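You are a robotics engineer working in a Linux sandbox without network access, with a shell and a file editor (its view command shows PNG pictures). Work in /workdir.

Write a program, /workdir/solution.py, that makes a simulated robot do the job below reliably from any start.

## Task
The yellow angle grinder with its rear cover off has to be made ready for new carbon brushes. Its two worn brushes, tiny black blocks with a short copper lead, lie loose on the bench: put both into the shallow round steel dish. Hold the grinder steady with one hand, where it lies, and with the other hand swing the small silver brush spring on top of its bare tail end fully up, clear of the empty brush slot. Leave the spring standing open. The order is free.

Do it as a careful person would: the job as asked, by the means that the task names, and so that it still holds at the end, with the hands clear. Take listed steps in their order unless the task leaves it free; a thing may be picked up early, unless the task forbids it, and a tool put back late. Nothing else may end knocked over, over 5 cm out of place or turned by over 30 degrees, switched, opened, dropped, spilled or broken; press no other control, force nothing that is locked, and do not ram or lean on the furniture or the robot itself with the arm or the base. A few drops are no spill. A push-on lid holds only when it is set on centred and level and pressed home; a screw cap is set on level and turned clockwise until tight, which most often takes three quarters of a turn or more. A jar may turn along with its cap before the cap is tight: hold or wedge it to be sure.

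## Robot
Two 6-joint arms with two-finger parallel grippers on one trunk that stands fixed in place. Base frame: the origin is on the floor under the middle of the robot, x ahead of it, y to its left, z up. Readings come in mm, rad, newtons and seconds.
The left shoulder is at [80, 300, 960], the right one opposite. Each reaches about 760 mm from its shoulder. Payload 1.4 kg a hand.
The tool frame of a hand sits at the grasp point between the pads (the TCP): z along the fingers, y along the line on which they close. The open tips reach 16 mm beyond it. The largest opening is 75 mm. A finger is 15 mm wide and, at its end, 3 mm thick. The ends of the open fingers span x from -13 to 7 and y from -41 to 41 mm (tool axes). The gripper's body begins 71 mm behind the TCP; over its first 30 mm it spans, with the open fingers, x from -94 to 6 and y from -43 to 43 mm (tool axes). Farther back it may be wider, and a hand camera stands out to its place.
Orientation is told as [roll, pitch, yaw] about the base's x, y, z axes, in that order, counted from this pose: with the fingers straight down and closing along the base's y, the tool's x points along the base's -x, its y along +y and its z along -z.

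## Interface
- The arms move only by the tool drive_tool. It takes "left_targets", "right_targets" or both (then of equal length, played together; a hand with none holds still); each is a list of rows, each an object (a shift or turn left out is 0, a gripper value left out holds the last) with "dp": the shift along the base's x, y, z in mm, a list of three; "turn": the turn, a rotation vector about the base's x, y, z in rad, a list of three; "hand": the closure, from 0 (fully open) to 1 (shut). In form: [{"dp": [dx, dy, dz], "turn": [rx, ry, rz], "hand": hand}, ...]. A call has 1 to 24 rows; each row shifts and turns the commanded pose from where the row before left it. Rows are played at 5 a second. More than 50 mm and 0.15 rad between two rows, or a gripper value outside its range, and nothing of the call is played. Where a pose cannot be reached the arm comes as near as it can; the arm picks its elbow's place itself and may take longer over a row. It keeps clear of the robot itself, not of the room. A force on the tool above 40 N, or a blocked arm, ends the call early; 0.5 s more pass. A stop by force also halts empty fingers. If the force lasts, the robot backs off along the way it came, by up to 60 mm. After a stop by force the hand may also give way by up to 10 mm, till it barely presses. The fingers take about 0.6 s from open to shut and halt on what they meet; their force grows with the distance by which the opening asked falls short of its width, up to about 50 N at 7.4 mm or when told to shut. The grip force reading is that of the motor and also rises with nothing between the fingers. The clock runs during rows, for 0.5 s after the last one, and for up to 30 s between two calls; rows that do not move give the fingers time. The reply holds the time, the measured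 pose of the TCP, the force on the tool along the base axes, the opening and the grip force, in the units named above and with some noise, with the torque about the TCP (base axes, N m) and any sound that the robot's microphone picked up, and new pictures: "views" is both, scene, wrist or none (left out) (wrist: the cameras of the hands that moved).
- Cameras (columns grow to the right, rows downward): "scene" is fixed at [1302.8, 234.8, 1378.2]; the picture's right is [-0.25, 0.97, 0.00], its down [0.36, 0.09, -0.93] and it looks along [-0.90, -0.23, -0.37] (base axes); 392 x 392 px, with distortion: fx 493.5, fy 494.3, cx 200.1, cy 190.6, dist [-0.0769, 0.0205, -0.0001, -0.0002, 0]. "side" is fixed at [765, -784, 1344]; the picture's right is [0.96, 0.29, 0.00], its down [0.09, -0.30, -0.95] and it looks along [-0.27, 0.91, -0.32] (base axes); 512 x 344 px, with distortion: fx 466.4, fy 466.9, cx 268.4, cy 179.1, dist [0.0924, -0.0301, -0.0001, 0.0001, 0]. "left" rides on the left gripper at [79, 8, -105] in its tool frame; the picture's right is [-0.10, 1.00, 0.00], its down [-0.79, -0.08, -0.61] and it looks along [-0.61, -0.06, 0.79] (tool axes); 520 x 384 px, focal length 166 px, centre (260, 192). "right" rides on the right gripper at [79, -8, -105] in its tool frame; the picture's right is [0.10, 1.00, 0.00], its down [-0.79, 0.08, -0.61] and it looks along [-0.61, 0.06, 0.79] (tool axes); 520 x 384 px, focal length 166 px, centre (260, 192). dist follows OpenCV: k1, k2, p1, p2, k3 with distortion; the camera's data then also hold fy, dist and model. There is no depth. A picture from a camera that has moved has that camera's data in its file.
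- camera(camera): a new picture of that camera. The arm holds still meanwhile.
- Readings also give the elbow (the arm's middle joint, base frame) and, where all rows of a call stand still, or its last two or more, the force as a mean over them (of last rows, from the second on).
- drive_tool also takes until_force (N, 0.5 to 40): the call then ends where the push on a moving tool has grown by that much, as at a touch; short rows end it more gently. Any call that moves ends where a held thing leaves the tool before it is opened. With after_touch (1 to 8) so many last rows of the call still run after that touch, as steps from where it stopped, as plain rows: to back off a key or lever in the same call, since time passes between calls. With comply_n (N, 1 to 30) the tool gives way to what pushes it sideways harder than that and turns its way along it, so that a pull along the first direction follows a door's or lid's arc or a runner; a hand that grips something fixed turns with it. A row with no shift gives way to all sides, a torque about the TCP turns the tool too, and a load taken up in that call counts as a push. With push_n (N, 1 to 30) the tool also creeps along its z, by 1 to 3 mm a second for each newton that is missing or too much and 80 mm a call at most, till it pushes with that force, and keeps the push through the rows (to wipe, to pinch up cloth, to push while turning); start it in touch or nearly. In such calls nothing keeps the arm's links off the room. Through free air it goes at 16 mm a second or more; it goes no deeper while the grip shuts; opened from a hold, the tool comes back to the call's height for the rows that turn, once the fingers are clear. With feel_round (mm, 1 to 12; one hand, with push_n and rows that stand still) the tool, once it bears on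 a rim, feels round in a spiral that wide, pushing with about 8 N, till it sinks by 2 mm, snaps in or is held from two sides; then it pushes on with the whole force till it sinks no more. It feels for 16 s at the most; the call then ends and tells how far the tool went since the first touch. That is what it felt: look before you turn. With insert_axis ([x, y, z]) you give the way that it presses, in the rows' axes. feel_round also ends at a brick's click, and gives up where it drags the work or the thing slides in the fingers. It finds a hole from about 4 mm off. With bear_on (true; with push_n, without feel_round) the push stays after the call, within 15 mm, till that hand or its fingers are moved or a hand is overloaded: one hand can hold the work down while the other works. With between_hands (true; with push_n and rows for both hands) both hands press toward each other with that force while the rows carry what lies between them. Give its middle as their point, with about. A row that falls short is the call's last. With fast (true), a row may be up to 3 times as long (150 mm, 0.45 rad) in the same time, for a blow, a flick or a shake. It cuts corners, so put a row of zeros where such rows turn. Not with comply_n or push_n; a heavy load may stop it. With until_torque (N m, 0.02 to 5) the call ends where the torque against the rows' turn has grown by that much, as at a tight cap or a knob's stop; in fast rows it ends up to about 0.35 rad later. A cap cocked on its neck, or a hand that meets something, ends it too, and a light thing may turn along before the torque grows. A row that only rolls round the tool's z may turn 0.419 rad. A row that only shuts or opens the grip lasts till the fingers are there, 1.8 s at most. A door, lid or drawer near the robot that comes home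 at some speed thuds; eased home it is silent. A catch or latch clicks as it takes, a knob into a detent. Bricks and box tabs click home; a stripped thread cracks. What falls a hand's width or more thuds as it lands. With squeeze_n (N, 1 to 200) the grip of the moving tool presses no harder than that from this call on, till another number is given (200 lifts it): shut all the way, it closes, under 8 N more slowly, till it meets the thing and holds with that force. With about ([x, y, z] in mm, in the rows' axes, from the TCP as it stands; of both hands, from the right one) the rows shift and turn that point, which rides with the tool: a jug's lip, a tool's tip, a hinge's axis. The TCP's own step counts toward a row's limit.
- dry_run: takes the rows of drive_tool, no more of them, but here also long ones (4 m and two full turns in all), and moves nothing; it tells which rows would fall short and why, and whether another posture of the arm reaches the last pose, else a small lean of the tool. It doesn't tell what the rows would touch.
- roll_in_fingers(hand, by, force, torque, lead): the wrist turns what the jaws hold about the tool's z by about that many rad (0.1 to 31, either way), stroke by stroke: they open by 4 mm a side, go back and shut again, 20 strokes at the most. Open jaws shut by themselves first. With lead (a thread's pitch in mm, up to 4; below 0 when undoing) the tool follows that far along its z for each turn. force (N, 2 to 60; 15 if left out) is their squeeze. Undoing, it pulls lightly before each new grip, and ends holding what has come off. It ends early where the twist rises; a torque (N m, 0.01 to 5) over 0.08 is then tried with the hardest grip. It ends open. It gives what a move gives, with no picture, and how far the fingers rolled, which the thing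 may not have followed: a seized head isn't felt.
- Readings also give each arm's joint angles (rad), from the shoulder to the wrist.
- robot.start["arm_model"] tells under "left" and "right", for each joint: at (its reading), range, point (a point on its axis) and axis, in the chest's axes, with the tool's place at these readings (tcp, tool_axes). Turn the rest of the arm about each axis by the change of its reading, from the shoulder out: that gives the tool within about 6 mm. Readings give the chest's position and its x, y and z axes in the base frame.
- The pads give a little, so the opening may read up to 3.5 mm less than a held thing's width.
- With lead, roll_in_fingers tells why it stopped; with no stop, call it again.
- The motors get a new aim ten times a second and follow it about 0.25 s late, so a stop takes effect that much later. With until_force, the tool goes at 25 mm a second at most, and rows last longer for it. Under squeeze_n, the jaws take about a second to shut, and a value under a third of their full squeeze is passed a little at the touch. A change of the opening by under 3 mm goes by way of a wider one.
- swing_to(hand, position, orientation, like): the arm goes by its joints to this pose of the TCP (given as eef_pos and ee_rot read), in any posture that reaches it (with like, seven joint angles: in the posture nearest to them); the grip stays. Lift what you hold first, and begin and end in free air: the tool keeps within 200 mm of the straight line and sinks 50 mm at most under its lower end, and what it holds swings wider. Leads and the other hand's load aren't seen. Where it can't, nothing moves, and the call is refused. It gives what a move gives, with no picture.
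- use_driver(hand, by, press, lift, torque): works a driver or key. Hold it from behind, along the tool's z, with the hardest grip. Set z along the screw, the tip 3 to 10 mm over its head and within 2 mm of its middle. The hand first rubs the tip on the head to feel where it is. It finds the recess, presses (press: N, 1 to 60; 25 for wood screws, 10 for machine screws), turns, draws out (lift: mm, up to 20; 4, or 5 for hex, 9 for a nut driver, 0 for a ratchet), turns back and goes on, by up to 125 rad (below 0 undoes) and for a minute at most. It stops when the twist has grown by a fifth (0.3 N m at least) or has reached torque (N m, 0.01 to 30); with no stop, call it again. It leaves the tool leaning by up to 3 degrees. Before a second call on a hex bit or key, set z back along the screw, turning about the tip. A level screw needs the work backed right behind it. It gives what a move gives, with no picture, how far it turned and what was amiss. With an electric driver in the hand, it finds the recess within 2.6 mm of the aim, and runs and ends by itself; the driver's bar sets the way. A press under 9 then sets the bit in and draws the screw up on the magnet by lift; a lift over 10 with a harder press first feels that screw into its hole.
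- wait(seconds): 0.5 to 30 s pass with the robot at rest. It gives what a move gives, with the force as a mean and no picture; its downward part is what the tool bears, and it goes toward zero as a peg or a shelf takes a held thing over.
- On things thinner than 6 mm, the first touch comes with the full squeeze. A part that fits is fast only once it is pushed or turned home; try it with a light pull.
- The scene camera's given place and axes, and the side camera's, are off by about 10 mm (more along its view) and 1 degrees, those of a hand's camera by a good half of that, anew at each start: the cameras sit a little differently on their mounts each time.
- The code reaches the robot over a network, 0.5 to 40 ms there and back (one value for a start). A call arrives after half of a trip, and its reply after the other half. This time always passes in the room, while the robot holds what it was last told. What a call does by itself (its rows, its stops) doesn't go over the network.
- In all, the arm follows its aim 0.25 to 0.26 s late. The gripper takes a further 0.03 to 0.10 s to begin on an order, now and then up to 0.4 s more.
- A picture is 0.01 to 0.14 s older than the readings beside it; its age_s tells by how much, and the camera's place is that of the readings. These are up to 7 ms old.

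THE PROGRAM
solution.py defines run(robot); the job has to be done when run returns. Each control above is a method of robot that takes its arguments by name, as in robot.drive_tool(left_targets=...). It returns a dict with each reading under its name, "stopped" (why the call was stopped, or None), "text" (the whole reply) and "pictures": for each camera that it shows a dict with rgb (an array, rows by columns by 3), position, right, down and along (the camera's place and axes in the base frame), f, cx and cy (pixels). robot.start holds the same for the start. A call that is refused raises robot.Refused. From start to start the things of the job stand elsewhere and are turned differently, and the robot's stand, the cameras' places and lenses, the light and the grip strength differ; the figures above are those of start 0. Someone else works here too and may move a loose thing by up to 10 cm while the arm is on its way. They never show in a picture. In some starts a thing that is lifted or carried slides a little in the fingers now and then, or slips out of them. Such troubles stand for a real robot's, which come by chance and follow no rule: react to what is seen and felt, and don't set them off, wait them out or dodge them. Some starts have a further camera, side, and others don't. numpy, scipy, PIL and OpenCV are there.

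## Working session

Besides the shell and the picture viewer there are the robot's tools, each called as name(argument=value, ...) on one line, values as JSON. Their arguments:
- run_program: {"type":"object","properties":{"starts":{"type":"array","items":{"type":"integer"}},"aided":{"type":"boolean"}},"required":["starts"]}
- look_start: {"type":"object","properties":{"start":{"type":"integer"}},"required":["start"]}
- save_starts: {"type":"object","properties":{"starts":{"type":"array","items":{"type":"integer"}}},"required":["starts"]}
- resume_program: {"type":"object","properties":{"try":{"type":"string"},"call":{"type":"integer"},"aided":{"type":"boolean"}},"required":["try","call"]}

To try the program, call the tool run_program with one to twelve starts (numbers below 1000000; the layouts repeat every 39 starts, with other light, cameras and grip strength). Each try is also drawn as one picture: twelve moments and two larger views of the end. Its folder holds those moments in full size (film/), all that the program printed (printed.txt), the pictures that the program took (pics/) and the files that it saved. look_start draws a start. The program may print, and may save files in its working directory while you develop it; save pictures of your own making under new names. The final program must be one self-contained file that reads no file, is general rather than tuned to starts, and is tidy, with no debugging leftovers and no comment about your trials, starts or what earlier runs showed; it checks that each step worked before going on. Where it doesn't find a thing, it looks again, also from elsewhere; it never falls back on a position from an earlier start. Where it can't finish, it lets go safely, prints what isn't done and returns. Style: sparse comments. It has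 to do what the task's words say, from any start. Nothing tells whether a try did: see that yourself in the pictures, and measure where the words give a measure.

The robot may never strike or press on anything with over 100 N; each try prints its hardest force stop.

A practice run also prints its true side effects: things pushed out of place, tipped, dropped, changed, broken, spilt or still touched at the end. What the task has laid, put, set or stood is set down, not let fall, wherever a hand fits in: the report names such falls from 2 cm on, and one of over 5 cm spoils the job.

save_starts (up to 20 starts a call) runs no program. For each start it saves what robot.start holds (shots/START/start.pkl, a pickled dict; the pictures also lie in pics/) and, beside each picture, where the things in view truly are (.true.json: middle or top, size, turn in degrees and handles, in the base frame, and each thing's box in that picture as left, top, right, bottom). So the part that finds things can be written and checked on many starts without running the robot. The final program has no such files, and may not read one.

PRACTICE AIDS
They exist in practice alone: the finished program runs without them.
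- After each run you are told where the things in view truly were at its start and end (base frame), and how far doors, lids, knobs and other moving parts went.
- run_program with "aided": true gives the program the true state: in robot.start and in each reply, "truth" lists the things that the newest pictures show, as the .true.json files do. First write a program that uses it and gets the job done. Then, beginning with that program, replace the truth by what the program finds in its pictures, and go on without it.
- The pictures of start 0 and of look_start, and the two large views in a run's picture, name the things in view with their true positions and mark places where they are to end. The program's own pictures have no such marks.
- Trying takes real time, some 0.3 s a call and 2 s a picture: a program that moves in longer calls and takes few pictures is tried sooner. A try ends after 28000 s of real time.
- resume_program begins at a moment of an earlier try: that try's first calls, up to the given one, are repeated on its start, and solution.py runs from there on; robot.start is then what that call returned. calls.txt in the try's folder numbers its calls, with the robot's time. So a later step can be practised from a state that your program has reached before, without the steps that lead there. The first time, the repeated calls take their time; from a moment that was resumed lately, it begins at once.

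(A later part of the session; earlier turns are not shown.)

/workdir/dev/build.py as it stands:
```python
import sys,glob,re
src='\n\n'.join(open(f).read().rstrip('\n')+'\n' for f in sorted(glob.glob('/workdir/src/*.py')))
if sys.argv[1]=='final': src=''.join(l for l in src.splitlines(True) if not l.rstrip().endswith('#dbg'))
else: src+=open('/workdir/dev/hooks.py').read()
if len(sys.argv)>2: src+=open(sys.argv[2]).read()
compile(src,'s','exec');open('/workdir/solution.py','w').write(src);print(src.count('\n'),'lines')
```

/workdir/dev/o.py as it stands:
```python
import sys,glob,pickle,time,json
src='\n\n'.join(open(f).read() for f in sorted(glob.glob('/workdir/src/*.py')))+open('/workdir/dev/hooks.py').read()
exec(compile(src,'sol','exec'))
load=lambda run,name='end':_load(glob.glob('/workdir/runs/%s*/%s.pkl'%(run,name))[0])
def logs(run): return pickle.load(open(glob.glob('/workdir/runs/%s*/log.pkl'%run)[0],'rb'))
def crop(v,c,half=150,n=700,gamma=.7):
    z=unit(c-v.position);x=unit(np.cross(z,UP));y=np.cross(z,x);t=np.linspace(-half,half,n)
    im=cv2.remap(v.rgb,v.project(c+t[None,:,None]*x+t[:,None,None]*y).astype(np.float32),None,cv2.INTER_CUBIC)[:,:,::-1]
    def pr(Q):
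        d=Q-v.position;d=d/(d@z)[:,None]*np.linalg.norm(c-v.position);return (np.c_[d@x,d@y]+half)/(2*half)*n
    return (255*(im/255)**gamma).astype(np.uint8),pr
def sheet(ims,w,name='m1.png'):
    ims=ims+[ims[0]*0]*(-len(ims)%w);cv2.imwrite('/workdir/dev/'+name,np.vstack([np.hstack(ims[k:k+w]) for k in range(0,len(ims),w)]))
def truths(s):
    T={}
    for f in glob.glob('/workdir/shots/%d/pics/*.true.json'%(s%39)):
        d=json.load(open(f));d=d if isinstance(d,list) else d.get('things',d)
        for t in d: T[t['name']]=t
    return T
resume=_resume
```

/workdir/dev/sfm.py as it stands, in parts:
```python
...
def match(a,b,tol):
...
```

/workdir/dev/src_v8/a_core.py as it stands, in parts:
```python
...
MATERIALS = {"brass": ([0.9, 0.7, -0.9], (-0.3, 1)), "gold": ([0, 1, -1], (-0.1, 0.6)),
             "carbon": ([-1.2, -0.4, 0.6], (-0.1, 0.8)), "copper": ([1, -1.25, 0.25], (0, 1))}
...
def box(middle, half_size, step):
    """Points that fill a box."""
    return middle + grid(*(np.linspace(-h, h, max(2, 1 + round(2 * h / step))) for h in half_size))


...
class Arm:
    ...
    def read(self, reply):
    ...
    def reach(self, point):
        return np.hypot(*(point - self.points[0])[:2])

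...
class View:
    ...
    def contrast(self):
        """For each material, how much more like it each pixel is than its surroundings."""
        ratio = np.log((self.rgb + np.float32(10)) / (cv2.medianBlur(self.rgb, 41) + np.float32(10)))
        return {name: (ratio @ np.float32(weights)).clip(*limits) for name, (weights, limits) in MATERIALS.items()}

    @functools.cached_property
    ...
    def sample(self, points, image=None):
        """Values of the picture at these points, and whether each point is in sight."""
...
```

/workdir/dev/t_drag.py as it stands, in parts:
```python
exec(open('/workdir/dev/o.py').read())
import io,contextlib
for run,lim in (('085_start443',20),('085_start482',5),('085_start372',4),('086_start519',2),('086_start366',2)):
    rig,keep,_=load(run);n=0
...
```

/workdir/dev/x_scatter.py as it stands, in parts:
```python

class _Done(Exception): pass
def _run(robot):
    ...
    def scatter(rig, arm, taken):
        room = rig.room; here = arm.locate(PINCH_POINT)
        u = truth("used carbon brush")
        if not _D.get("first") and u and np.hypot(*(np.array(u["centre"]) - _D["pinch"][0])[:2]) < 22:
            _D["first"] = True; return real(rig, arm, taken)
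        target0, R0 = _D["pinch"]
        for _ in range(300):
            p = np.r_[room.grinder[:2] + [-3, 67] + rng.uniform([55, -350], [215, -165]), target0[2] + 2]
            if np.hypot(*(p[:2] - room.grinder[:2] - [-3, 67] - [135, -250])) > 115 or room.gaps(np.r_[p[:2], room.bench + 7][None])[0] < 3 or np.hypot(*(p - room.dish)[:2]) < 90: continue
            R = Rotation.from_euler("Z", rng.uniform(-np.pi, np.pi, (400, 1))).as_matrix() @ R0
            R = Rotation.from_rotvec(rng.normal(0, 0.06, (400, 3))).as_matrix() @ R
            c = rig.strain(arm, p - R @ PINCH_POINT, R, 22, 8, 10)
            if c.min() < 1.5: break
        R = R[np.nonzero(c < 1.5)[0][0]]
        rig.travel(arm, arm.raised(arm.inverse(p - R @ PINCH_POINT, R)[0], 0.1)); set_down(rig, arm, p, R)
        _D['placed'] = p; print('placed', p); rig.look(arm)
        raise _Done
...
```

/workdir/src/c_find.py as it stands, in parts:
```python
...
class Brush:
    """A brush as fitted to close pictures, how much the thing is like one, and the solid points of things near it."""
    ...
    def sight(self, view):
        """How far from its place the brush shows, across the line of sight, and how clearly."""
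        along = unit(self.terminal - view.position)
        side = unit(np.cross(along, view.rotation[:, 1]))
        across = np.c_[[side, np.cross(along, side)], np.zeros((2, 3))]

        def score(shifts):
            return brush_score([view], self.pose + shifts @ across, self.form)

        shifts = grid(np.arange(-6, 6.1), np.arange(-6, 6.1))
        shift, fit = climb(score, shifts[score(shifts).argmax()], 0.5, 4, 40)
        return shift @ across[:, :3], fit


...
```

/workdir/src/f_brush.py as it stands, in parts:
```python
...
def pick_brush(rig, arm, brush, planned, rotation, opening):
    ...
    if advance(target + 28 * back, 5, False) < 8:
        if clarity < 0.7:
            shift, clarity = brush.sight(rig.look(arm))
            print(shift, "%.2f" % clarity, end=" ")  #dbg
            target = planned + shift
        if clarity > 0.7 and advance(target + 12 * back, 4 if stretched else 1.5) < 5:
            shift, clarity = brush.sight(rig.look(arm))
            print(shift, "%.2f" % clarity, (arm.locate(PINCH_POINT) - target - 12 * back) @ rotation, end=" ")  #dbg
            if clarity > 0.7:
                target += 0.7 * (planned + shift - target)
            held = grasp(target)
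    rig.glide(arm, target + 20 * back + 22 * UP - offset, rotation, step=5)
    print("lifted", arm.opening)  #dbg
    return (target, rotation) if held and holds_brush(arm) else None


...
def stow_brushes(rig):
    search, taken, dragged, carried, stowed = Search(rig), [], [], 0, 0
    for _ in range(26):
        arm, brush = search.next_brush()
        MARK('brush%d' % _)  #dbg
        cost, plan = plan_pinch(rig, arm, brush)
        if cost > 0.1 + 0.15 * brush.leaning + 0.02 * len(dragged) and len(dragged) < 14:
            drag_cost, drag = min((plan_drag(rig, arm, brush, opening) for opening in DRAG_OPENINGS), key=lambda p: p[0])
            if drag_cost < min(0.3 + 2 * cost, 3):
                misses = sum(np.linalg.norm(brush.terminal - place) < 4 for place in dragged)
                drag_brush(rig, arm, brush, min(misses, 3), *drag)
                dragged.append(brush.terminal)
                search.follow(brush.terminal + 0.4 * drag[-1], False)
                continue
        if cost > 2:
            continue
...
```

```bash
cd /workdir; grep -v "^$" runs/089_start369/dbg.txt | cut -c1-215 | tail -42
```

```text
CYCLE 5 call 361 ([618.0, -133.0, 927.0], 29.0, 0) ok pinches 1 drags 0 leads 1 stops 0 cost 0.00
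map 922.3560226803849 [670.   28.  965.4] 0.6528368448135966 [533.2  66.2 976.4   0. ] 0.49129784238612645
lead 0.37 [692. 315. 932.] False left 3 dish  0.08 [0.51 bulk 0.60 copper 0.07 block 0.81] gold 0.53 close 0.00 [-1.9  0.3 -1.3] u [-10.   0.  90.]
lead 0.28 [ 648. -171.  936.] False right 3 dish [ -2. -10.   2.] 0.33 [0.45 bulk 0.00 copper 0.22 block 0.97] gold 0.36 close 0.45 [-0.2  0.6 -1.2] w [-1.  0.  0.]
<brush0 call 484>
pinch cost 0.00 lean 0.71 tilt 0.10 open 18 bend 0.83 gap 15.6 [-1.4  0.  -3.7] others 193
sight [-0.1 -0.9 -0.4] 1.43 [-0.1 -1.3 -0.5] 1.40 [ 0.7 -0.3  0.7] [-0.6  0.5  0.9] shut 4.2 lifted 4.2
down [ 0.2  0.7 -0.6] 4.2
placed [644.9 -59.2 932.9]
CYCLE 6 call 458 ([649.0, -169.0, 927.0], 1.0, 0) ok pinches 1 drags 0 leads 2 stops 0 cost 0.00
lead 1.00 [645. -59. 922.] False right 3 dish [ 0. -2. -2.] 0.58 [0.52 bulk 0.00 copper 0.21 block 0.97] gold 0.42 close 0.52 [6.8 3.4 2.9] w [21. 60.  0.]
<brush0 call 536>
pinch cost 0.14 lean 0.80 tilt 0.14 open 12 bend 0.83 gap 6.3 [-4.9  1.9 10.7] others 0
drag cost 0.36 open 30 reach 630 [-0.36, 0.86, 1.71, 17.13] bend 1.20 gap 23.9 height 1.8
drag cost 0.01 open 65 reach 630 [-0.4, 0.8, 1.64, 16.83] bend 0.90 gap 34.7 height 1.5
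sight [-1.3 -0.8 -0.4] 1.44 over [-0.8  3.5 17.2] on [-0.3 -0.3  0.4] 4 dragged [-50.5  -8.2   1.1] [7.  1.8 2.4] [ 0.6 -0.3  2.3  2.8  0.  -0.5]
lead 1.00 [630. -56. 922.] False right 3 dish [ 0.  0. -4.] 0.54 [0.06 bulk 0.03 copper 0.05 block 0.45] gold -0.00 [0.52 bulk 0.01 copper 0.23 block 0.98] gold 0.42 close 0.52 [-31.9  -9.4   2.6] w [327.   0. -90.]
<brush1 call 579>
pinch cost 0.05 lean 0.77 tilt -0.00 open 14 bend 1.12 gap 17.5 [ 3.4 -0.2  0.7] others 0
sight [0.3 0.2 1. ] 1.06 [0.1 0.3 0.8] 0.99 [ 0.9 -0.1  1.2] [-0.4 -0.9  0.5] shut 4.2 lifted 4.2
down [ 1.  -0.1  1.9] 4.2
placed [ 607.1 -204.3  930.7]
CYCLE 7 call 522 ([653.0, -55.0, 925.0], 20.0, 58) ok pinches 1 drags 1 leads 2 stops 0 cost 0.14 0.05
lead 1.00 [ 607. -204.  922.] False right 3 dish  0.13 [0.51 bulk 0.02 copper 0.21 block 0.99] gold 0.49 close 0.51 [-2.5  2.2  2.4] w [326.  45.   0.]
<brush0 call 621>
pinch cost 0.02 lean 0.67 tilt -0.00 open 12 bend 0.92 gap 15.9 [ 2.   0.1 -0.7] others 6
sight [ 0.  -0.1  0.1] 1.31 [-5.3 -5.  -7.6] 2.28 [-1.   0.   0.3] lifted 12.9
lead 1.00 [ 605. -202.  922.] False right 3 dish [ -4. -10.   0.] 0.32 [0.49 bulk 0.02 copper 0.23 block 0.98] gold 0.40 close 0.49 [-3.4 -3.2  2.1] w [331.  45.   0.]
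<brush1 call 656>
pinch cost 0.02 lean 0.61 tilt -0.00 open 12 bend 0.80 gap 14.8 [ 2.  -0.2 -0.6] others 1
sight [-0.2 -0.7  0.2] 1.27 [-6.2 -5.8 -7. ] 2.18 [0.5 1.1 0.6] lifted 12.7
lead 1.00 [ 601. -205.  922.] False right 3 dish  0.20 [0.54 bulk 0.02 copper 0.13 block 0.99] gold 0.44 close 0.54 [ 0.4 -0.3  1.2] w [279.   0. -90.]
<brush2 call 686>
pinch cost 0.07 lean 0.61 tilt -0.00 open 19 bend 0.79 gap 15.3 [ 3.6 -0.3  1. ] others 3
sight [0.5 0.1 0.7] 1.28 [-6.2 -5.3 -7.1] 2.18 [-0.4  1.  -0.9] lifted 18.7
lead 1.00 [ 602. -205.  922.] False right 3 dish  0.23 [0.50 bulk 0.05 copper 0.23 block 0.98] gold 0.46 close 0.50 [-0.5  0.7  1.6] w [332.  45.   0.]
<brush3 call 720>
pinch cost 0.04 lean 0.55 tilt -0.03 open 13 bend 0.73 gap 14.3 [ 2.5 -0.2 -0.2] others 22
sight [0.2 0.  0.2] 1.28 [-0.4 -0.6 -0.5] 1.03 [ 0.4 -0.2  1.1] [-1.2  0.5 -0.4] shut 4.0 lifted 4.0
down [-0.2  0.2  2.1] 4.0
placed [616.7 -67.7 926.8]
CYCLE 8 call 607 ([607.0, -195.0, 925.0], -33.0, 58) ok pinches 4 drags 0 leads 4 stops 0 cost 0.02 0.02 0.07 0.04
```

```bash
cd /workdir; cat > dev/t_sight.py <<'EOF'
exec(open('/workdir/dev/o.py').read())
import io,contextlib
rig,keep,_=load('089_start369');V=rig.survey.views;ims=[]
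for k in keep:
    if len(k)==4 and k[2]>0.22:
        views,place,_l,term=k
        with contextlib.redirect_stdout(io.StringIO()): b=Brush(views,term,rig.room.bench)
        i=[id(v) for v in V].index(id(views[-1]))
        for v in V[i+1:i+3]:
            s,c=b.sight(v);print(term,s,'%.2f'%c)
            im,pr=crop(v,b.terminal,22,178)
            for p in pr(b.points+s): cv2.circle(im,tuple(int(x) for x in p),1,(0,255,0),-1)
            ims.append(im)
sheet(ims,7)
EOF
python dev/t_sight.py
```

```text
[ 647.3 -170.7  935.1] [ 0.  -0.6  0. ] 1.43
[ 647.3 -170.7  935.1] [-0.  -0.5 -0. ] 1.40
[651.7 -55.9 925.3] [-1.4 -0.7 -0.5] 1.45
[651.7 -55.9 925.3] [ 3.8 -0.7  3.3] -0.06
[598.3 -65.2 925. ] [0.4 0.3 1.2] 1.07
[598.3 -65.2 925. ] [-0.   0.8  0.9] 1.00
[ 604.6 -202.1  924.8] [ 0.2 -0.1  0.4] 1.30
[ 604.6 -202.1  924.8] [-5.1 -4.7 -7.3] 2.27
[ 601.2 -205.2  924.4] [ 0.2 -0.4  0.7] 1.28
[ 601.2 -205.2  924.4] [-6.1 -5.5 -7. ] 2.25
[ 601.6 -205.5  923.6] [0.6 0.2 0.8] 1.28
[ 601.6 -205.5  923.6] [-6.4 -5.7 -6.9] 2.25
[ 601.1 -204.8  923.9] [0.1 0.2 0.1] 1.28
[ 601.1 -204.8  923.9] [-0.4 -0.5 -0.5] 1.03
```

View /workdir/dev/m1.png

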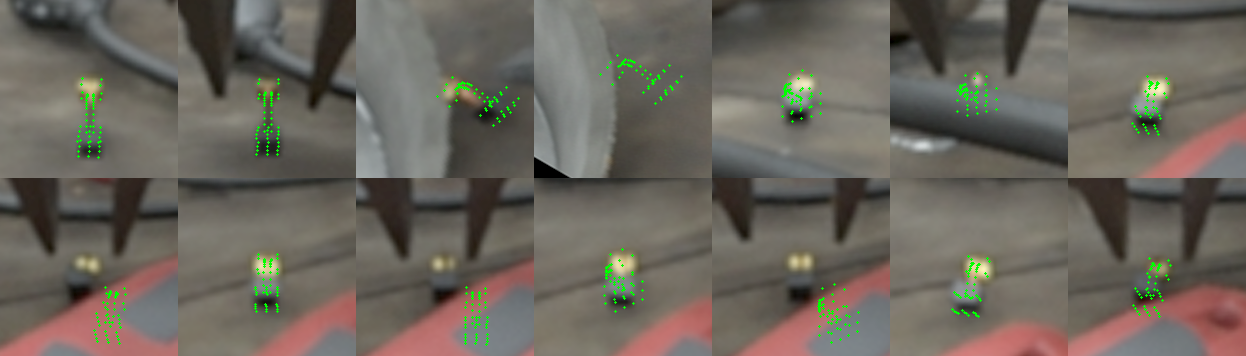

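```bash
cd /workdir; python - <<'EOF'
p='src/a_core.py'; s=open(p).read()
a='''        return {name: (ratio @ np.float32(weights)).clip(*limits) for name, (weights, limits) in MATERIALS.items()}
'''
b='''        # Red plastic would pass for copper and brass.
        plastic = ndimage.binary_opening(self.rgb[..., 0] > 1.8 * self.rgb[..., 1] + 10, iterations=2)
        ratio[ndimage.binary_dilation(plastic, iterations=2)] = 0
'''
assert s.count(a)==1; open(p,'w').write(s.replace(a,b+a))
EOF
python dev/t_sight.py; cat > dev/t_red.py <<'EOF'
exec(open('/workdir/dev/o.py').read())
import io,contextlib,os
ims=[]
for d in sorted(glob.glob('/workdir/runs/07[0-6]*/end.pkl')+glob.glob('/workdir/runs/08[56]*/end.pkl')):
    run=d.split('/')[-2]; rig,keep,_=load(run); out=[]
    for k in keep:
        if len(k)==4:
            views,place,l,term=k
            near=0
            for v in views:
                pl=ndimage.binary_dilation(ndimage.binary_opening(v.rgb[...,0]>1.8*v.rgb[...,1]+10,iterations=2),iterations=2)
                near=max(near,v.sample(box(term,[8,8,6],2),pl.astype(np.float32))[0].mean())
            if l>.22:
                c=np.median(views[0].sample(box(term,[20,20,1],2))[0],0)
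                out.append('%.2f/%.2f'%(near,c[0]/c[1]))
    print(run[4:],*out,end=' | ')
EOF
python dev/t_red.py
```

```text
[ 647.3 -170.7  935.1] [ 0.  -0.6  0. ] 1.43
[ 647.3 -170.7  935.1] [-0.  -0.5 -0. ] 1.40
[651.7 -55.9 925.3] [-1.4 -0.7 -0.5] 1.45
[651.7 -55.9 925.3] [ 3.8 -0.7  3.3] -0.06
[598.3 -65.2 925. ] [0.4 0.3 1.2] 1.07
[598.3 -65.2 925. ] [-0.   0.8  0.9] 1.00
[ 604.6 -202.1  924.8] [ 0.2 -0.1  0.4] 1.30
[ 604.6 -202.1  924.8] [-5.7 -6.8 -6.4] 2.04
[ 601.2 -205.2  924.4] [ 0.2 -0.4  0.7] 1.28
[ 601.2 -205.2  924.4] [0.7 0.3 1.1] 0.92
[ 601.6 -205.5  923.6] [0.6 0.2 0.8] 1.28
[ 601.6 -205.5  923.6] [ 0.6 -0.   1.1] 1.13
[ 601.1 -204.8  923.9] [0.1 0.2 0.1] 1.28
[ 601.1 -204.8  923.9] [-0.2 -0.5 -0.2] 1.00
start348 0.00/1.10 0.00/1.08 | start349 0.00/1.08 0.00/1.11 | start351 0.00/1.12 0.00/1.20 | start352 0.00/1.28 0.00/1.26 | start353 0.00/1.11 0.00/1.14 | start354 0.00/1.13 0.00/1.14 | start355 0.00/1.12 0.00/1.17 | start356 0.00/1.17 0.00/1.23 | start357 0.00/1.15 0.00/1.13 | start358 0.00/1.25 0.00/1.24 | start359 0.00/1.12 0.00/1.08 | start360 0.00/1.11 0.00/1.08 | start361 0.00/1.09 0.00/1.12 | start372 0.00/1.18 0.00/1.21 | start443 0.00/1.12 0.00/1.12 0.00/1.10 0.00/1.08 0.00/1.09 0.00/1.09 0.00/1.10 0.00/1.10 0.00/1.09 0.00/1.09 | start482 0.00/1.12 0.00/1.13 0.00/1.10 0.00/1.10 0.00/1.11 | start521 0.00/1.20 0.00/1.20 0.00/1.16 0.00/1.16 0.00/1.18 0.00/1.14 | start362 0.00/1.09 0.00/1.09 | start364 0.00/1.01 0.00/0.95 | start366 0.00/1.14 0.00/1.16 | start367 0.00/1.17 0.00/1.17 | start368 0.00/1.13 0.00/1.15 | start369 0.00/1.01 0.00/1.04 | start519 0.00/1.20 0.00/1.27 | 
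```

```bash
cd /workdir; cat > dev/t_red2.py <<'EOF'
exec(open('/workdir/dev/o.py').read())
rig,keep,_=load('089_start369');V=rig.survey.views
k=[k for k in keep if len(k)==4 and k[2]>.22][3];i=[id(v) for v in V].index(id(k[0][-1]));vs=[V[i+2],V[i+1]]
for run in ('086_start519','086_start364','085_start521'):
    r,kk,_=load(run);vs+=[[k for k in kk if len(k)==4 and k[2]>.22][0][0][0],r.survey.views[13]]
ims=[]
for v in vs:
    x=np.log((v.rgb[...,0]+10.)/(v.rgb[...,1]+10.));x-=np.median(x)
    im=(255*(v.rgb[...,::-1]/255)**.7).astype(np.uint8)
    for t,c in ((0.25,(255,0,0)),(0.35,(0,255,0)),(0.5,(0,255,255))): im[ndimage.binary_opening(x>t,iterations=2)]=c
    ims.append(cv2.resize(im,None,fx=.62,fy=.62,interpolation=cv2.INTER_AREA))
sheet(ims,4)
EOF
python dev/t_red2.py
```

```text
(no output)
```

View /workdir/dev/m1.png

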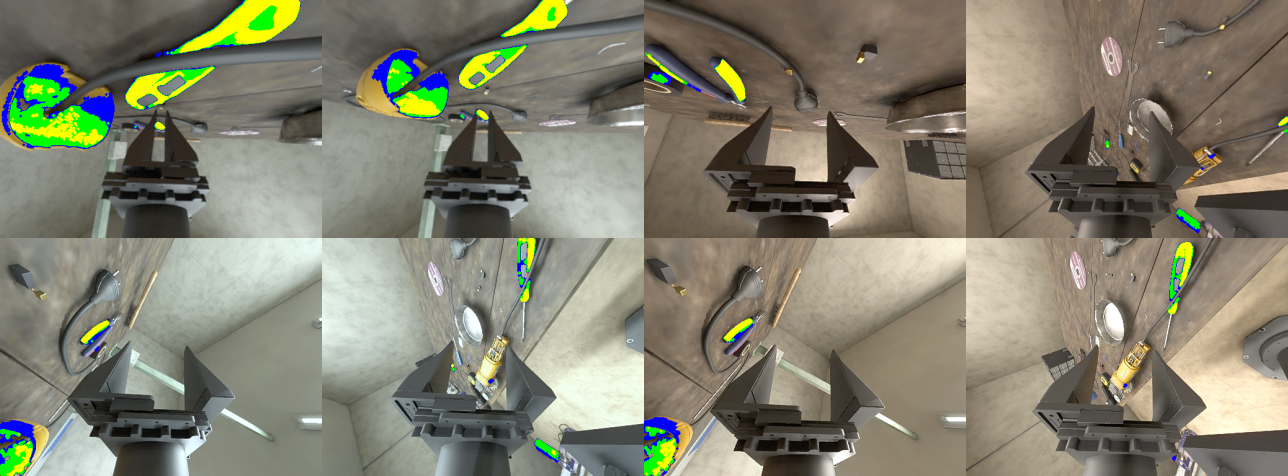

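```bash
cd /workdir; python - <<'EOF'
p='src/a_core.py'; s=open(p).read()
a='''        plastic = ndimage.binary_opening(self.rgb[..., 0] > 1.8 * self.rgb[..., 1] + 10, iterations=2)
'''
b='''        redness = (self.rgb[..., 0] + 10.0) / (self.rgb[..., 1] + 10.0)
        red = redness > 1.35 * np.median(redness)
        plastic = ndimage.binary_dilation(ndimage.binary_erosion(red, iterations=3), iterations=12, mask=red)
'''
assert s.count(a)==1; open(p,'w').write(s.replace(a,b))
p='dev/t_red.py'; s=open(p).read()
s=s.replace("pl=ndimage.binary_dilation(ndimage.binary_opening(v.rgb[...,0]>1.8*v.rgb[...,1]+10,iterations=2),iterations=2)","pl=ndimage.binary_opening((v.contrast['brass']==0)&(v.contrast['carbon']==0),iterations=3)")
s=s.replace("out.append('%.2f/%.2f'%(near,c[0]/c[1]))","out.append('%.2f'%near)").replace("07[0-6]*","0[5-7]*").replace("print(run[4:],*out,end=' | ')","print(run[9:],max(out or ['-']),end=' | ')")
s=s.replace("rig,keep,_=load(run); out=[]","out=[]\n    try: rig,keep,_=load(run)\n    except Exception: continue")
open(p,'w').write(s)
EOF
python dev/t_sight.py | tail -8; python dev/t_red.py
```

```text
[ 604.6 -202.1  924.8] [ 0.2 -0.1  0.4] 1.30
[ 604.6 -202.1  924.8] [0.4 0.  0.9] 1.02
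[ 601.2 -205.2  924.4] [ 0.2 -0.4  0.7] 1.28
[ 601.2 -205.2  924.4] [0.7 0.3 1.1] 0.92
[ 601.6 -205.5  923.6] [0.6 0.2 0.8] 1.28
[ 601.6 -205.5  923.6] [ 0.6 -0.   1.1] 1.13
[ 601.1 -204.8  923.9] [0.1 0.2 0.1] 1.28
[ 601.1 -204.8  923.9] [-0.2 -0.5 -0.2] 1.00
348 0.00 | 349 0.00 | 351 0.00 | 352 0.00 | 353 0.00 | 354 0.00 | 355 0.00 | 356 0.00 | 357 0.00 | 358 0.00 | 359 0.00 | 360 0.00 | 361 0.00 | 365 0.00 | 404 0.00 | 372 0.00 | 443 0.00 | 482 0.00 | 521 0.00 | 362 0.00 | 364 0.00 | 366 0.00 | 367 0.00 | 368 0.00 | 369 0.00 | 519 0.00 | 
```

```bash
cd /workdir; grep -h map_room runs/086_start364/dbg.txt runs/086_start519/dbg.txt; sed -i 's/if c.min() < 1.5: break/if c.min() < 2.2: break/; s/np.nonzero(c < 1.5)/np.nonzero(c < 2.2)/' dev/x_scatter.py; echo '["086_start364",60,3,11]' > dev/scatter.json; python dev/build.py dev dev/x_scatter.py
```

```text
<map_room call 60>
<map_room call 57>
1839 lines
```

resume_program(try="086_start364", call=60, aided=true)

```text
start 364: the program ran to its end; ended at 2220 s after 1376 calls; force stops 0; side effects: none; picture: runs/090_start364/film.png
truly, at the start (base frame, mm): worn carbon brush middle [709.0, -41.0, 927.0], turned 149.0 degrees; steel parts dish middle [715.0, 80.0, 941.0], turned -90.0 degrees; used carbon brush middle [700.0, -76.0, 927.0], turned -90.0 degrees; angle grinder middle [581.0, 182.0, 959.0], turned 0.0 degrees; worn grinding disc middle [580.0, 298.0, 938.0], turned -90.0 degrees; disc guard middle [590.0, 269.0, 940.0], turned to -0.0 degrees (shut -40.0, open 40.0); rear cover middle [580.0, -241.0, 950.0], turned 1.0 degrees; spindle lock button middle [570.0, 257.0, 1002.0], slid to -0.0 (shut 0.0, open 4.0); solder spool middle [559.0, 442.0, 938.0], turned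 -90.0 degrees; grinder switch middle [615.0, 171.0, 963.0], slid to -0.0 (shut 0.0, open 12.0); cross-head screwdriver middle [569.0, -63.0, 928.0], turned -66.0 degrees; grinder cord middle [679.0, -331.0, 929.0]; tape lock slider middle [649.0, 434.0, 937.0], slid to 0.0 (shut 0.0, open 6.0); tape hook middle [653.0, 448.0, 937.0], slid to -0.0 (shut 0.0, open 48.0); tape measure middle [685.0, 431.0, 937.0], turned -87.0 degrees; blue lead middle [740.0, 316.0, 921.0], turned -76.0 degrees
truly, at the end (base frame, mm): worn carbon brush middle [646.0, -2.0, 923.0], turned 68.0 degrees; steel parts dish middle [715.0, 80.0, 941.0], turned -90.0 degrees; used carbon brush middle [718.0, 82.0, 937.0], turned -143.0 degrees; angle grinder middle [581.0, 182.0, 959.0], turned 0.0 degrees; upper brush spring middle [583.0, 109.0, 973.0], turned to 0.0 degrees (shut 0.0, open 80.0); cross-head screwdriver middle [586.0, -60.0, 930.0], turned -83.0 degrees; grinder switch middle [615.0, 171.0, 963.0], slid to -0.0 (shut 0.0, open 12.0); grinder plug middle [790.0, -109.0, 933.0], turned -70.0 degrees; rear cover middle [594.0, -247.0, 952.0], turned 6.0 degrees; cover screw middle [569.0, -408.0, 923.0], turned -140.0 degrees; pin spanner middle [869.0, 57.0, 924.0], turned -84.0 degrees; spindle lock button middle [570.0, 257.0, 1002.0], slid to -0.0 (shut 0.0, open 4.0); disc guard middle [590.0, 269.0, 940.0], turned to -0.0 degrees (shut -40.0, open 40.0); combination pliers handle middle [803.0, -216.0, 929.0], turned to 0.0 degrees (shut 0.0, open 32.0); brush box flap middle [800.0, 225.0, 936.0], turned to -0.0 degrees (shut 0.0, open 130.0); carbon brush box middle [800.0, 225.0, 928.0], turned -76.0 degrees
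truly, parts that move: disc guard turns from -40 (shut) to 40 (open) degrees: -0 at the start, -0 to -0 on the way, -0 at the end; spindle lock button slides from 0 (shut) to 4 (open) mm: -0 at the start, -0 to -0 on the way, -0 at the end; grinder switch slides from 0 (shut) to 12 (open) mm: -0 at the start, -0 to -0 on the way, -0 at the end; tape lock slider slides from 0 (shut) to 6 (open) mm: 0 at the start, 0 to 0 on the way, 0 at the end; tape hook slides from 0 (shut) to 48 (open) mm: -0 at the start, -0 to -0 on the way, -0 at the end; brush box flap turns from 0 (shut) to 130 (open) degrees: -0 at the start, -0 to -0 on the way, -0 at the end; combination pliers handle turns from 0 (shut) to 32 (open) degrees: 0 at the start, 0 to 0 on the way, 0 at the end; upper brush spring turns from 0 (shut) to 80 (open) degrees: 0 at the start, 0 to 0 on the way, 0 at the end
drags 4 leads 32 pinches 30 shut 0.3 7.2 3.6 4.1 6.7 6.4 7.1 6.3 7.5 6.8 0.0 6.9 7.0 6.7 7.1 releases 13 hold  pushes  watch 
[call 976: stopped in row 3 (left hand): the held thing left the tool;
CYCLE 0 call 1 ([709.0, -41.0, 927.0], 149.0, 0) ok pinches 3 drags 2 leads 7 stops 0 cost 0.03 0.32 0.18 0.49 0.03
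CYCLE 1 call 241 ([649.0, -128.0, 924.0], -52.0, 128) ok pinches 1 drags 0 leads 1 stops 0 cost 0.10
CYCLE 2 call 283 ([640.0, -34.0, 923.0], 52.0, 93) ok pinches 1 drags 0 leads 1 stops 0 cost 0.20
CYCLE 3 call 384 ([654.0, -19.0, 923.0], 54.0, 93) ok pinches 2 drags 0 leads 2 stops 0 cost 0.23 0.24
CYCLE 4 call 454 ([655.0, -27.0, 923.0], 57.0, 93) ok pinches 1 drags 0 leads 1 stops 0 cost 0.33
CYCLE 5 call 521 ([656.0, 15.0, 923.0], 47.0, 93) ok pinches 2 drags 0 leads 2 stops 0 cost 1.07 0.37
CYCLE 6 call 660 ([654.0, -19.0, 923.0], 50.0, 93) ok pinches 5 drags 0 leads 5 stops 0 cost 0.24 0.26 0.26 0.23 0.22
CYCLE 7 call 842 ([656.0, 0.0, 923.0], 55.0, 93) ok pinches 1 drags 0 leads 1 stops 0 cost 0.20
CYCLE 8 call 905 ([664.0, -12.0, 923.0], 53.0, 93) ok pinches 2 drags 1 leads 3 stops 1 cost 0.34 0.29 0.33
CYCLE 9 call 1088 ([661.0, 1.0, 923.0], 50.0, 93) ok pinches 3 drags 0 leads 3 stops 0 cost 0.29 0.25 0.40
CYCLE 10 call 1198 ([659.0, -28.0, 923.0], 61.0, 93) ok pinches 1 drags 1 leads 2 stops 0 cost 0.34 0.22
CYCLE 11 call 1267 ([648.0, -19.0, 923.0], 77.0, 93) ok pinches 4 drags 0 leads 4 stops 0 cost 0.21 0.21 0.20 0.20
```

```bash
cd /workdir; grep -v "^$" runs/090_start364/dbg.txt | cut -c1-200 | sed -n 1,36p | grep -v "^<brush"; echo ...; grep -E "^sight|^pinch|^CYCLE" runs/090_start364/dbg.txt | sed -n '16,80p' | cut -c1-150
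```

```text
lead 0.42 [700. -84. 930.] False right 3 dish  0.25 [0.52 bulk 0.01 copper 0.11 block 1.00] gold 0.41 close 0.52 [-0.8 -0.4 -1.7] u [274.   0.   0.]
pinch cost 0.03 lean 0.92 tilt 0.65 open 13 bend 0.75 gap 15.0 [ 1.   0.1 -1.7] others 2
sight [0.1 0.4 0.2] 1.06 [ 0.   0.7 -0. ] 1.19 [-0.5  0.4 -1.1] [ 0.5  0.9 -0.3] shut 0.3 lifted 13.0
lead 1.00 [699. -84. 918.] False right 3 dish [0. 0. 0.] 0.34 [0.57 bulk 0.00 copper 0.18 block 1.00] gold 0.53 close 0.57 [-0.9  7.9  1.9] u [248.  60.   0.]
pinch cost 0.32 lean 0.98 tilt -0.51 open 15 bend 0.55 gap 11.7 [13.1  3.8 -5.8] others 0
drag cost 0.19 open 30 reach 683 [-0.1, 0.99, -1.57, 16.33] bend 0.69 gap 16.9 height 5.9
drag cost 0.19 open 65 reach 683 [-0.36, 0.98, 1.56, 16.28] bend 0.67 gap 15.5 height 5.8
sight [-0.4  0.7  0.3] 1.30 over [-1.5  2.3 13. ] on [1.7 0.2 0.1] 4 dragged [-49.2 -17.2  -3.9] [7.7 2.7 1.9] [0.2 0.2 1.  3.1 0.3 0.6]
lead 1.00 [677. -82. 918.] False right 3 dish [ 0. -2.  0.] 0.42 [0.43 bulk 0.05 copper 0.15 block 1.00] gold 0.40 [0.48 bulk 0.04 copper 0.16 block 1.00] gold 0.39 close 0.48 [-18.4 -13.    3.1] u [3
pinch cost 0.18 lean 0.84 tilt 0.00 open 22 bend 0.67 gap 12.6 [ 0.7 -7.9  4. ] others 9
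drag cost 0.11 open 30 reach 635 [-0.72, 0.83, 1.41, 16.91] bend 0.75 gap 15.7 height 1.0
drag cost 0.14 open 65 reach 635 [-0.7, 0.87, 1.46, 16.79] bend 0.73 gap 20.6 height 1.0
sight [-0.4  0.2 -0.5] 0.25 over [-1.5 -0.9  4.4] on [-0.6 -0.8 -0.7] 1 dragged [-46.1   7.3   0.7] [6.6 2.6 2.1] [ 0.5  0.6 -0.   3.4 -1.3 -0.2]
lead 1.00 [639. -87. 918.] False left 3 dish  0.26 [0.22 bulk 0.01 copper 0.24 block 1.00] gold 0.36 [0.49 bulk 0.02 copper 0.32 block 1.00] gold 0.40 close 0.49 [-23.3  -0.2   4.1] u [326.   0.  90.]
pinch cost 0.49 lean 0.87 tilt 0.04 open 18 bend 0.47 gap 7.3 [-2.8 -6.1  8. ] others 922
drag cost 1.55 open 30 reach 670 [-0.29, 0.85, 1.59, 16.93] bend 0.75 gap 26.7 height 1.8
drag cost 1.61 open 65 reach 670 [-0.33, 0.9, 1.64, 16.47] bend 0.73 gap 35.6 height 2.6
sight [ 0.  -0.2  0.4] 0.54 [-1.  -1.  -0.1] 1.25 [-1.4 -1.1 -1.4] 1.09 [-0.2  0.6 -0.8] [-0.7 -0.8 -0.1] shut 7.2 lifted 7.2
release cost 0.11 lean 0.93 tilt 0.70 bend 0.69 gap 10.5 [-0.5 -2.3 30. ]
dish [0. 2. 0.] 0.69 down [-0.3  0.7 -1.9] 7.2
dish [2. 0. 0.] 0.78 0.43 [  4.  -5. -26.] 0.11 [-63.  19. -24.] 
lead 0.50 [639. -87. 918.] False left 3 dish [10.  0. -4.] 0.39 [0.05 bulk 0.00 copper 0.03 block 0.49] gold 0.01 close 0.00 [24.4 -2.8 10.3] w [278.   0.   0.]
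lead 0.50 [677. -82. 918.] False right 3 dish  0.24 [0.06 bulk 0.00 copper 0.01 block 0.36] gold 0.01 close 0.00 [18.7 -4.3 -0.6] w [285.   0.  90.]
lead 0.38 [704. -40. 932.] False right 3 dish [ 2. -4.  0.] 0.49 [0.57 bulk 0.01 copper 0.22 block 1.00] gold 0.37 close 0.57 [ 2.6 -2.8 -1.1] w [148.   0.   0.]
pinch cost 0.03 lean 1.03 tilt -0.62 open 13 bend 0.69 gap 14.9 [ 0.3  0.2 -2.3] others 1
sight [-0.2  0.1  0. ] 1.53 [ 0.4 -0.1 -0.1] 1.31 [-1.2 -3.7  0. ] [0.1 0.7 0.4] shut 3.6 lifted 3.6
down [2.6 1.7 3.4] 3.6
placed [ 650.2 -123.1  931.9]
CYCLE 0 call 1 ([709.0, -41.0, 927.0], 149.0, 0) ok pinches 3 drags 2 leads 7 stops 0 cost 0.03 0.32 0.18 0.49 0.03
lead 1.00 [ 650. -123.  918.] False right 3 dish [ 2. -4.  0.] 0.34 [0.53 bulk 0.03 copper 0.23 block 1.00] gold 0.45 close 0.53 [  4.8 -15.2   4.7] w [127. 240.   0.]
...
sight [-0.2 -0.2 -0.2] 1.00 [-1.5 -2.  -1.2] 0.59 [-0.3  0.8 -0.4] [-0.6  0.7 -0. ] shut 6.7 lifted 6.7
CYCLE 2 call 283 ([640.0, -34.0, 923.0], 52.0, 93) ok pinches 1 drags 0 leads 1 stops 0 cost 0.20
pinch cost 0.23 lean 0.88 tilt 0.04 open 14 bend 0.47 gap 5.1 [-3.3  6.4 10.1] others 8
sight [ 0.3  0.6 -0.2] 1.05 [-1.  -4.   7.5] 1.01 [ 0.   0.6 -0.5] lifted 15.1
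pinch cost 0.24 lean 0.88 tilt 0.01 open 20 bend 0.47 gap 4.2 [-3.6  5.4  9.8] others 8
sight [-0.2 -0.2 -0.2] 0.91 [ 0.4 -1.5  7.4] 1.14 [-0.6  0.4 -0.6] [0.7 0.5 0.1] shut 6.4 lifted 6.4
CYCLE 3 call 384 ([654.0, -19.0, 923.0], 54.0, 93) ok pinches 2 drags 0 leads 2 stops 0 cost 0.23 0.24
pinch cost 0.33 lean 0.90 tilt 0.14 open 18 bend 0.47 gap 4.0 [-1.   6.3 10.6] others 6
sight [0.8 0.9 0.5] 1.18 [ 3.5  6.7 -6.7] 1.09 [ 0.7 -0.4 -0.1] [-1.8  0.3 -0.2] shut 7.1 lifted 7.1
CYCLE 4 call 454 ([655.0, -27.0, 923.0], 57.0, 93) ok pinches 1 drags 0 leads 1 stops 0 cost 0.33
pinch cost 1.07 lean 0.95 tilt 0.32 open 13 bend 0.61 gap 3.4 [7.  4.  4.2] others 503
sight [0.2 0.2 0.2] 1.70 [-1.5  0.2 -8.8] 1.27 [-0.9  0.8 -0.2] lifted 12.9
pinch cost 0.37 lean 0.91 tilt 0.06 open 20 bend 0.64 gap 0.2 [-2.9 -1.8 11.1] others 17
sight [-3.  -6.4 -6.6] 0.79 [-0.2 -3.8  3.9] 0.90 [ 1.1  0.8 -0.1] [0.3 0.1 0.9] shut 6.3 lifted 6.3
CYCLE 5 call 521 ([656.0, 15.0, 923.0], 47.0, 93) ok pinches 2 drags 0 leads 2 stops 0 cost 1.07 0.37
pinch cost 0.24 lean 0.87 tilt 0.03 open 17 bend 0.45 gap 5.5 [-3.6  4.9 10.1] others 10
sight [ 0.3 -0.2  1. ] 1.01 [-0.5 -3.2  7.6] 1.09 [-0.1 -0.8  0.1] lifted 17.8
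pinch cost 0.26 lean 0.87 tilt 0.03 open 19 bend 0.45 gap 5.3 [-3.5  5.5 10.1] others 13
sight [0.5 0.1 1.2] 0.91 [-0.4 -3.2  8.1] 1.16 [ 0.4 -1.3 -0.2] lifted 19.5
pinch cost 0.26 lean 0.88 tilt 0.02 open 19 bend 0.45 gap 4.3 [-3.5  5.6 10.3] others 8
sight [0.4 0.4 0.3] 1.04 [ 0.4 -1.6  7.8] 1.09 [-0.4  0.7  0.1] lifted 18.4
pinch cost 0.23 lean 0.87 tilt 0.03 open 15 bend 0.47 gap 4.8 [-3.6  5.6 10.3] others 23
sight [0.5 0.5 0.4] 1.02 [-1.3 -0.4 -5.5] 0.98 [0.5 1.  0.2] lifted 15.1
pinch cost 0.22 lean 0.87 tilt 0.00 open 16 bend 0.47 gap 4.9 [-3.7  6.1 10.1] others 2
sight [ 0.2  0.4 -0.2] 0.94 [ 3.   6.9 -5.7] 0.82 [ 0.9 -0.6  0.4] [-1.9 -0.2 -0.3] shut 7.5 lifted 7.5
CYCLE 6 call 660 ([654.0, -19.0, 923.0], 50.0, 93) ok pinches 5 drags 0 leads 5 stops 0 cost 0.24 0.26 0.26 0.23 0.22
pinch cost 0.20 lean 0.86 tilt 0.00 open 16 bend 0.54 gap 6.2 [-4.2  4.6 10.3] others 11
sight [0.5 0.5 1.1] 0.97 [ 1.9  7.2 -6.5] 1.38 [ 0.3 -0.1  1. ] [-1.5 -0.7 -0.9] shut 6.8 lifted 6.8
CYCLE 7 call 842 ([656.0, 0.0, 923.0], 55.0, 93) ok pinches 1 drags 0 leads 1 stops 0 cost 0.20
pinch cost 0.34 lean 0.90 tilt 0.09 open 15 bend 0.48 gap 1.7 [-2.5  6.4 10.7] others 9
sight [-0.9 -0.6 -0. ] 1.21 over [-0.8 -3.4  6.3] on [ 0.1  0.1 -0.2] 4 dragged [-42.1  21.2   0.6] [ 6.2 -3.3  1.7] [ 0.3  0.9  0.   4.3 -0.3  0.5]
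pinch cost 0.29 lean 0.76 tilt 0.04 open 16 bend 0.63 gap 21.1 [-4.6  5.6  9.7] others 0
sight [0.9 0.7 1.6] 1.14 [ 1.2 -3.5  8.3] 1.12 [0.4 0.8 0.3] [0.6 0.4 0.7] [call 976: stopped in row 3 (left hand): the held thing left the tool; the 
pinch cost 0.33 lean 0.86 tilt 0.10 open 18 bend 0.73 gap 8.6 [-3.   7.  11.1] others 13
sight [0.9 3.1 2.3] 0.71 [-0.1  3.2 -1.8] 1.10 [-0.6  0.1 -0. ] [-0.9 -0.2 -0.5] shut 6.9 lifted 6.9
CYCLE 8 call 905 ([664.0, -12.0, 923.0], 53.0, 93) ok pinches 2 drags 1 leads 3 stops 1 cost 0.34 0.29 0.33
pinch cost 0.29 lean 0.88 tilt 0.01 open 18 bend 0.50 gap 3.4 [-3.7  3.1  9.8] others 15
sight [-0.  -1.5  1.7] 1.05 [-0.4 -4.9  8.3] 1.09 [ 0.8  0.1 -0.1] lifted 18.2
pinch cost 0.25 lean 0.88 tilt 0.02 open 17 bend 0.57 gap 3.1 [-4.1  2.6 11. ] others 8
sight [ 0.6 -0.4  2.3] 0.90 [ 0.3  4.3 -7.9] 1.41 [-0.3  0.3 -1. ] lifted 18.4
pinch cost 0.40 lean 0.88 tilt 0.01 open 18 bend 0.51 gap 4.4 [-4.3  3.7 10.9] others 31
sight [ 0.6 -0.1  2.1] 0.91 [ 1.9  6.4 -3.3] 0.98 [ 0. -1. -0.] [-1.9 -0.2 -0.3] shut 7.0 lifted 7.0
CYCLE 9 call 1088 ([661.0, 1.0, 923.0], 50.0, 93) ok pinches 3 drags 0 leads 3 stops 0 cost 0.29 0.25 0.40
pinch cost 0.34 lean 0.91 tilt 0.12 open 14 bend 0.47 gap 2.2 [-1.   8.1 10.1] others 1
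sight [-0.3 -0.5  0.4] 1.44 over [ 0.7 -1.8  7.5] on [-2.2 -0.2 -0.7] 1 dragged [-41.8  26.   -0.8] [ 1.2 -0.9 -0.4] [ 0.1 -0.1  0.7  3.8  0.1  0.5]
pinch cost 0.22 lean 0.78 tilt 0.09 open 15 bend 0.63 gap 20.9 [-2.6  9.   8.9] others 5
sight [ 0.1 -0.5  0.7] 0.98 [-0.6  0.6 -2.9] 0.60 [-0.1  0.9  0.4] [ 0.   0.2 -0.6] shut 6.7 lifted 6.7
CYCLE 10 call 1198 ([659.0, -28.0, 923.0], 61.0, 93) ok pinches 1 drags 1 leads 2 stops 0 cost 0.34 0.22
pinch cost 0.21 lean 0.87 tilt -0.00 open 19 bend 0.47 gap 6.7 [-2.   8.4  7.9] others 4
sight [-0.2 -0.  -0.5] 1.00 [-0.4 -4.4  8.3] 0.84 [ 0.4  1.3 -0.2] lifted 18.9
pinch cost 0.21 lean 0.86 tilt -0.00 open 22 bend 0.47 gap 6.6 [-2.2  8.3  7.8] others 0
sight [-0.1 -0.1 -0.2] 1.08 [ 0.4 -2.6  8.4] 0.83 [0.6 0.7 1. ] lifted 22.0
pinch cost 0.20 lean 0.86 tilt 0.00 open 17 bend 0.47 gap 7.2 [-2.2  8.1  7.8] others 2
sight [-0.3  0.1 -0.9] 1.19 [-1.5 -6.2  8.1] 0.77 [ 0.3 -1.   0.4] lifted 17.4
pinch cost 0.20 lean 0.87 tilt 0.00 open 19 bend 0.50 gap 6.4 [-2.1  7.9  7.6] others 2
sight [-0.4  0.3 -1.3] 1.09 [-0.2 -3.9  8.5] 0.79 [-0.4 -0.1  0.1] [ 0.2  0.9 -0.4] shut 7.1 lifted 7.1
CYCLE 11 call 1267 ([648.0, -19.0, 923.0], 77.0, 93) ok pinches 4 drags 0 leads 4 stops 0 cost 0.21 0.21 0.20 0.20
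```

```bash
cd /workdir; python - <<'EOF'
import glob,re,numpy as np
np.set_printoptions(precision=1,suppress=True)
R=[]
for f in sorted(glob.glob('runs/*/dbg.txt')):
    run=f.split('/')[1]
    if int(run[:3])<55: continue
    L=open(f).read().split('\n');cost=None
    for l in L:
        m=re.match(r'pinch cost (\S+) lean (\S+) tilt (\S+)',l)
        if m: cost=[float(x) for x in m.groups()]
        if l.startswith('sight') and 'lifted' in l:
            s=[(np.array(a.split(),float),float(c)) for a,c in re.findall(r'\[([-\d. ]+)\] (-?\d\.\d\d) ',l)]
            sh=re.findall(r'shut (\S+)',l);lf=float(re.search(r'lifted (\S+)',l).group(1))
            R.append((run,cost,s,bool(sh),bool(sh) and 1.2<lf<11))
real=[r for r in R if int(r[0][:3])<87]
print(len(real))
print('first',np.percentile([np.linalg.norm(r[2][0][0]) for r in real if r[4] and r[2][0][1]>.7],[50,90,98,100]))
print('diff',np.sort([np.linalg.norm(r[2][-1][0]-r[2][-2][0]) for r in real if r[4] and len(r[2])>1 and min(r[2][-1][1],r[2][-2][1])>.7])[-10:])
for a,b in ((0,.02),(.02,.05),(.05,.1),(.1,.2),(.2,.35),(.35,.6),(.6,9)):
    X=[r for r in R if a<=r[1][0]<b and r[3]];print(a,b,len(X),sum(r[4] for r in X),[(r[0][:3]+r[0][9:],r[1][2]) for r in X if not r[4]])
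EOF
```

```text
152
first [0.9 1.8 2.2 9.1]
diff [1.6 1.7 1.7 2.  2.3 2.3 3.2 7.2 9.4 9.4]
0 0.02 98 97 [('072336', -0.31)]
0.02 0.05 46 45 [('090364', 0.65)]
0.05 0.1 10 9 [('067441', -0.02)]
0.1 0.2 9 5 [('064283', 0.13), ('067441', 0.13), ('084365', 0.73), ('088369', 0.06)]
0.2 0.35 9 8 [('090364', 0.04)]
0.35 0.6 5 4 [('072326', -0.92)]
0.6 9 3 1 [('072326', -0.91), ('079365', -0.88)]
```

```bash
cd /workdir; python - <<'EOF'
import glob,re,numpy as np
for f in sorted(glob.glob('runs/*/dbg.txt')):
    run=f.split('/')[1]
    if not 50<=int(run[:3])<87: continue
    for l in open(f):
        if l.startswith('sight') and 'lifted' in l:
            s=[(np.array(a.split(),float),float(c)) for a,c in re.findall(r'\[([-\d. ]+)\] (-?\d\.\d\d) ',l)]
            if any(np.linalg.norm(a)>3.5 or c<.7 for a,c in s): print(run,l[:170].strip())
EOF
```

```text
055_start248 sight [ 6.  -3.   0.7] 0.46 [ 1.9 -1.5 -4.5] 0.64 lifted 13.7
064_start283 sight [0.4 0.5 1.6] 0.54 [0.5 0.5 1.9] 0.55 lifted 12.7
064_start283 sight [0.2 0.1 0.6] 0.58 [-0.6  0.5  1. ] 0.41 lifted 12.7
064_start283 sight [ 4.3 -6.2  1.5] 3.36 [ 1.3 -1.9 -0. ] 2.58 [-0.6  0.4 -0.4] [-2.3  0.  -0.5] shut 0.0 lifted 17.0
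064_start283 sight [10.4  1.  -1.9] 3.40 [ 9.3  2.3 -3. ] 3.35 [0.1 0.5 1. ] lifted 21.8
064_start283 sight [ 3.5 -7.1 -3.3] 2.99 [ 1.1 -4.1 -4.2] 2.69 [-1.   0.2 -0.9] lifted 22.1
066_start322 sight [-1.   0.6  1.4] 2.15 [-1.5  1.1  3.6] 1.76 [-0.2  0.5 -0.1] [0.4 0.7 0.8] shut 4.2 lifted 4.2
066_start324 sight [ 1.3 -0.4  0.7] 1.16 [ 2.4 -2.2  7.6] 1.02 [0.2 0.6 0.9] [-0.5  0.9 -0.3] shut 5.1 lifted 5.1
067_start402 sight [ 0.7 -0.2  0.6] 0.96 [ 0.9 -2.   8.8] 0.27 [-0.4 -1.   0.1] [ 0.5 -1.   0.3] shut 4.9 lifted 4.9
067_start441 sight [ 2.5  0.8 -3.3] 0.77 [-6.7 -0.2  5.5] 0.00 [-1.3  1.  -0.2] lifted 20.3
067_start441 sight [ 8.6  0.5 -2.9] 0.89 [-0.9 -1.2  7.3] 0.02 [-0.8 -0.4  0.7] [ 0.1  0.9 -0.4] shut 4.8 lifted 4.8
067_start441 sight [4.3 1.5 3.2] 0.69 [ 2.1  5.3 -5.9] 0.76 [5.2 3.3 1.3] 0.94 [1.  0.8 0.4] [ 1.4 -0.6 -0.2] shut 0.0 lifted 14.1
073_start343 sight [-0.4 -1.   0.5] 1.37 [-3.2 -1.1 -7.9] 2.34 [ 0.1  1.2 -0.6] lifted 15.6
073_start343 sight [-0.6 -0.5 -0.7] 1.41 [ 1.2  6.  -7.2] 2.23 [-0.2  0.2  1.4] [-1.9  1.1 -1. ] shut 4.9 lifted 4.9
076_start357 sight [ 1.3  1.5 -0. ] 1.66 [ 0.2 -2.4  8.5] 2.63 [-0.4 -0.7  0.6] [ 0.1 -1.  -0.6] shut 4.1 lifted 4.1
```

```bash
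cd /workdir; python - <<'EOF'
def edit(p,*pairs):
    s=open(p).read()
    for a,b in pairs:
        assert s.count(a)==1,a
        s=s.replace(a,b)
    open(p,'w').write(s)
edit('src/c_find.py',("        return shift @ across[:, :3], fit\n","        return shift @ across[:, :3], fit if np.linalg.norm(shift) < 7.5 else 0\n"))
edit('src/f_brush.py',
('''            if clarity > 0.7:
                target += 0.7''','''            if clarity > 0.7 and np.linalg.norm(planned + shift - target) < 4.5:
                target += 0.7'''),
('''        if cost > 0.1 + 0.15 * brush.leaning + 0.02 * len(dragged) and len(dragged) < 14:
''','''        # Far out, a pinch that misses may push the brush out of reach.
        acceptable = np.interp(arm.reach(brush.terminal), [690, 730], [0.33, 0.1]) + 0.02 * len(dragged)
        if cost > acceptable and len(dragged) < 14:
'''))
EOF
grep -n "def reach" -A3 src/a_core.py; sed -i 's/if c.min() < 2.2: break/if c.min() < 2.2 and room.gaps(np.r_[p[:2], room.bench + 7][None])[0] > 3 and p[0] - room.grinder[0] > XMIN: break/; s/^class _Done/XMIN = 125\nclass _Done/' dev/x_scatter.py; echo '["086_start519",57,4,11]' > dev/scatter.json; python dev/build.py dev dev/x_scatter.py
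```

```text
247:    def reach(self, point):
248-        return np.hypot(*(point - self.points[0])[:2])
249-
250-    def azimuth(self, point):
1842 lines
```

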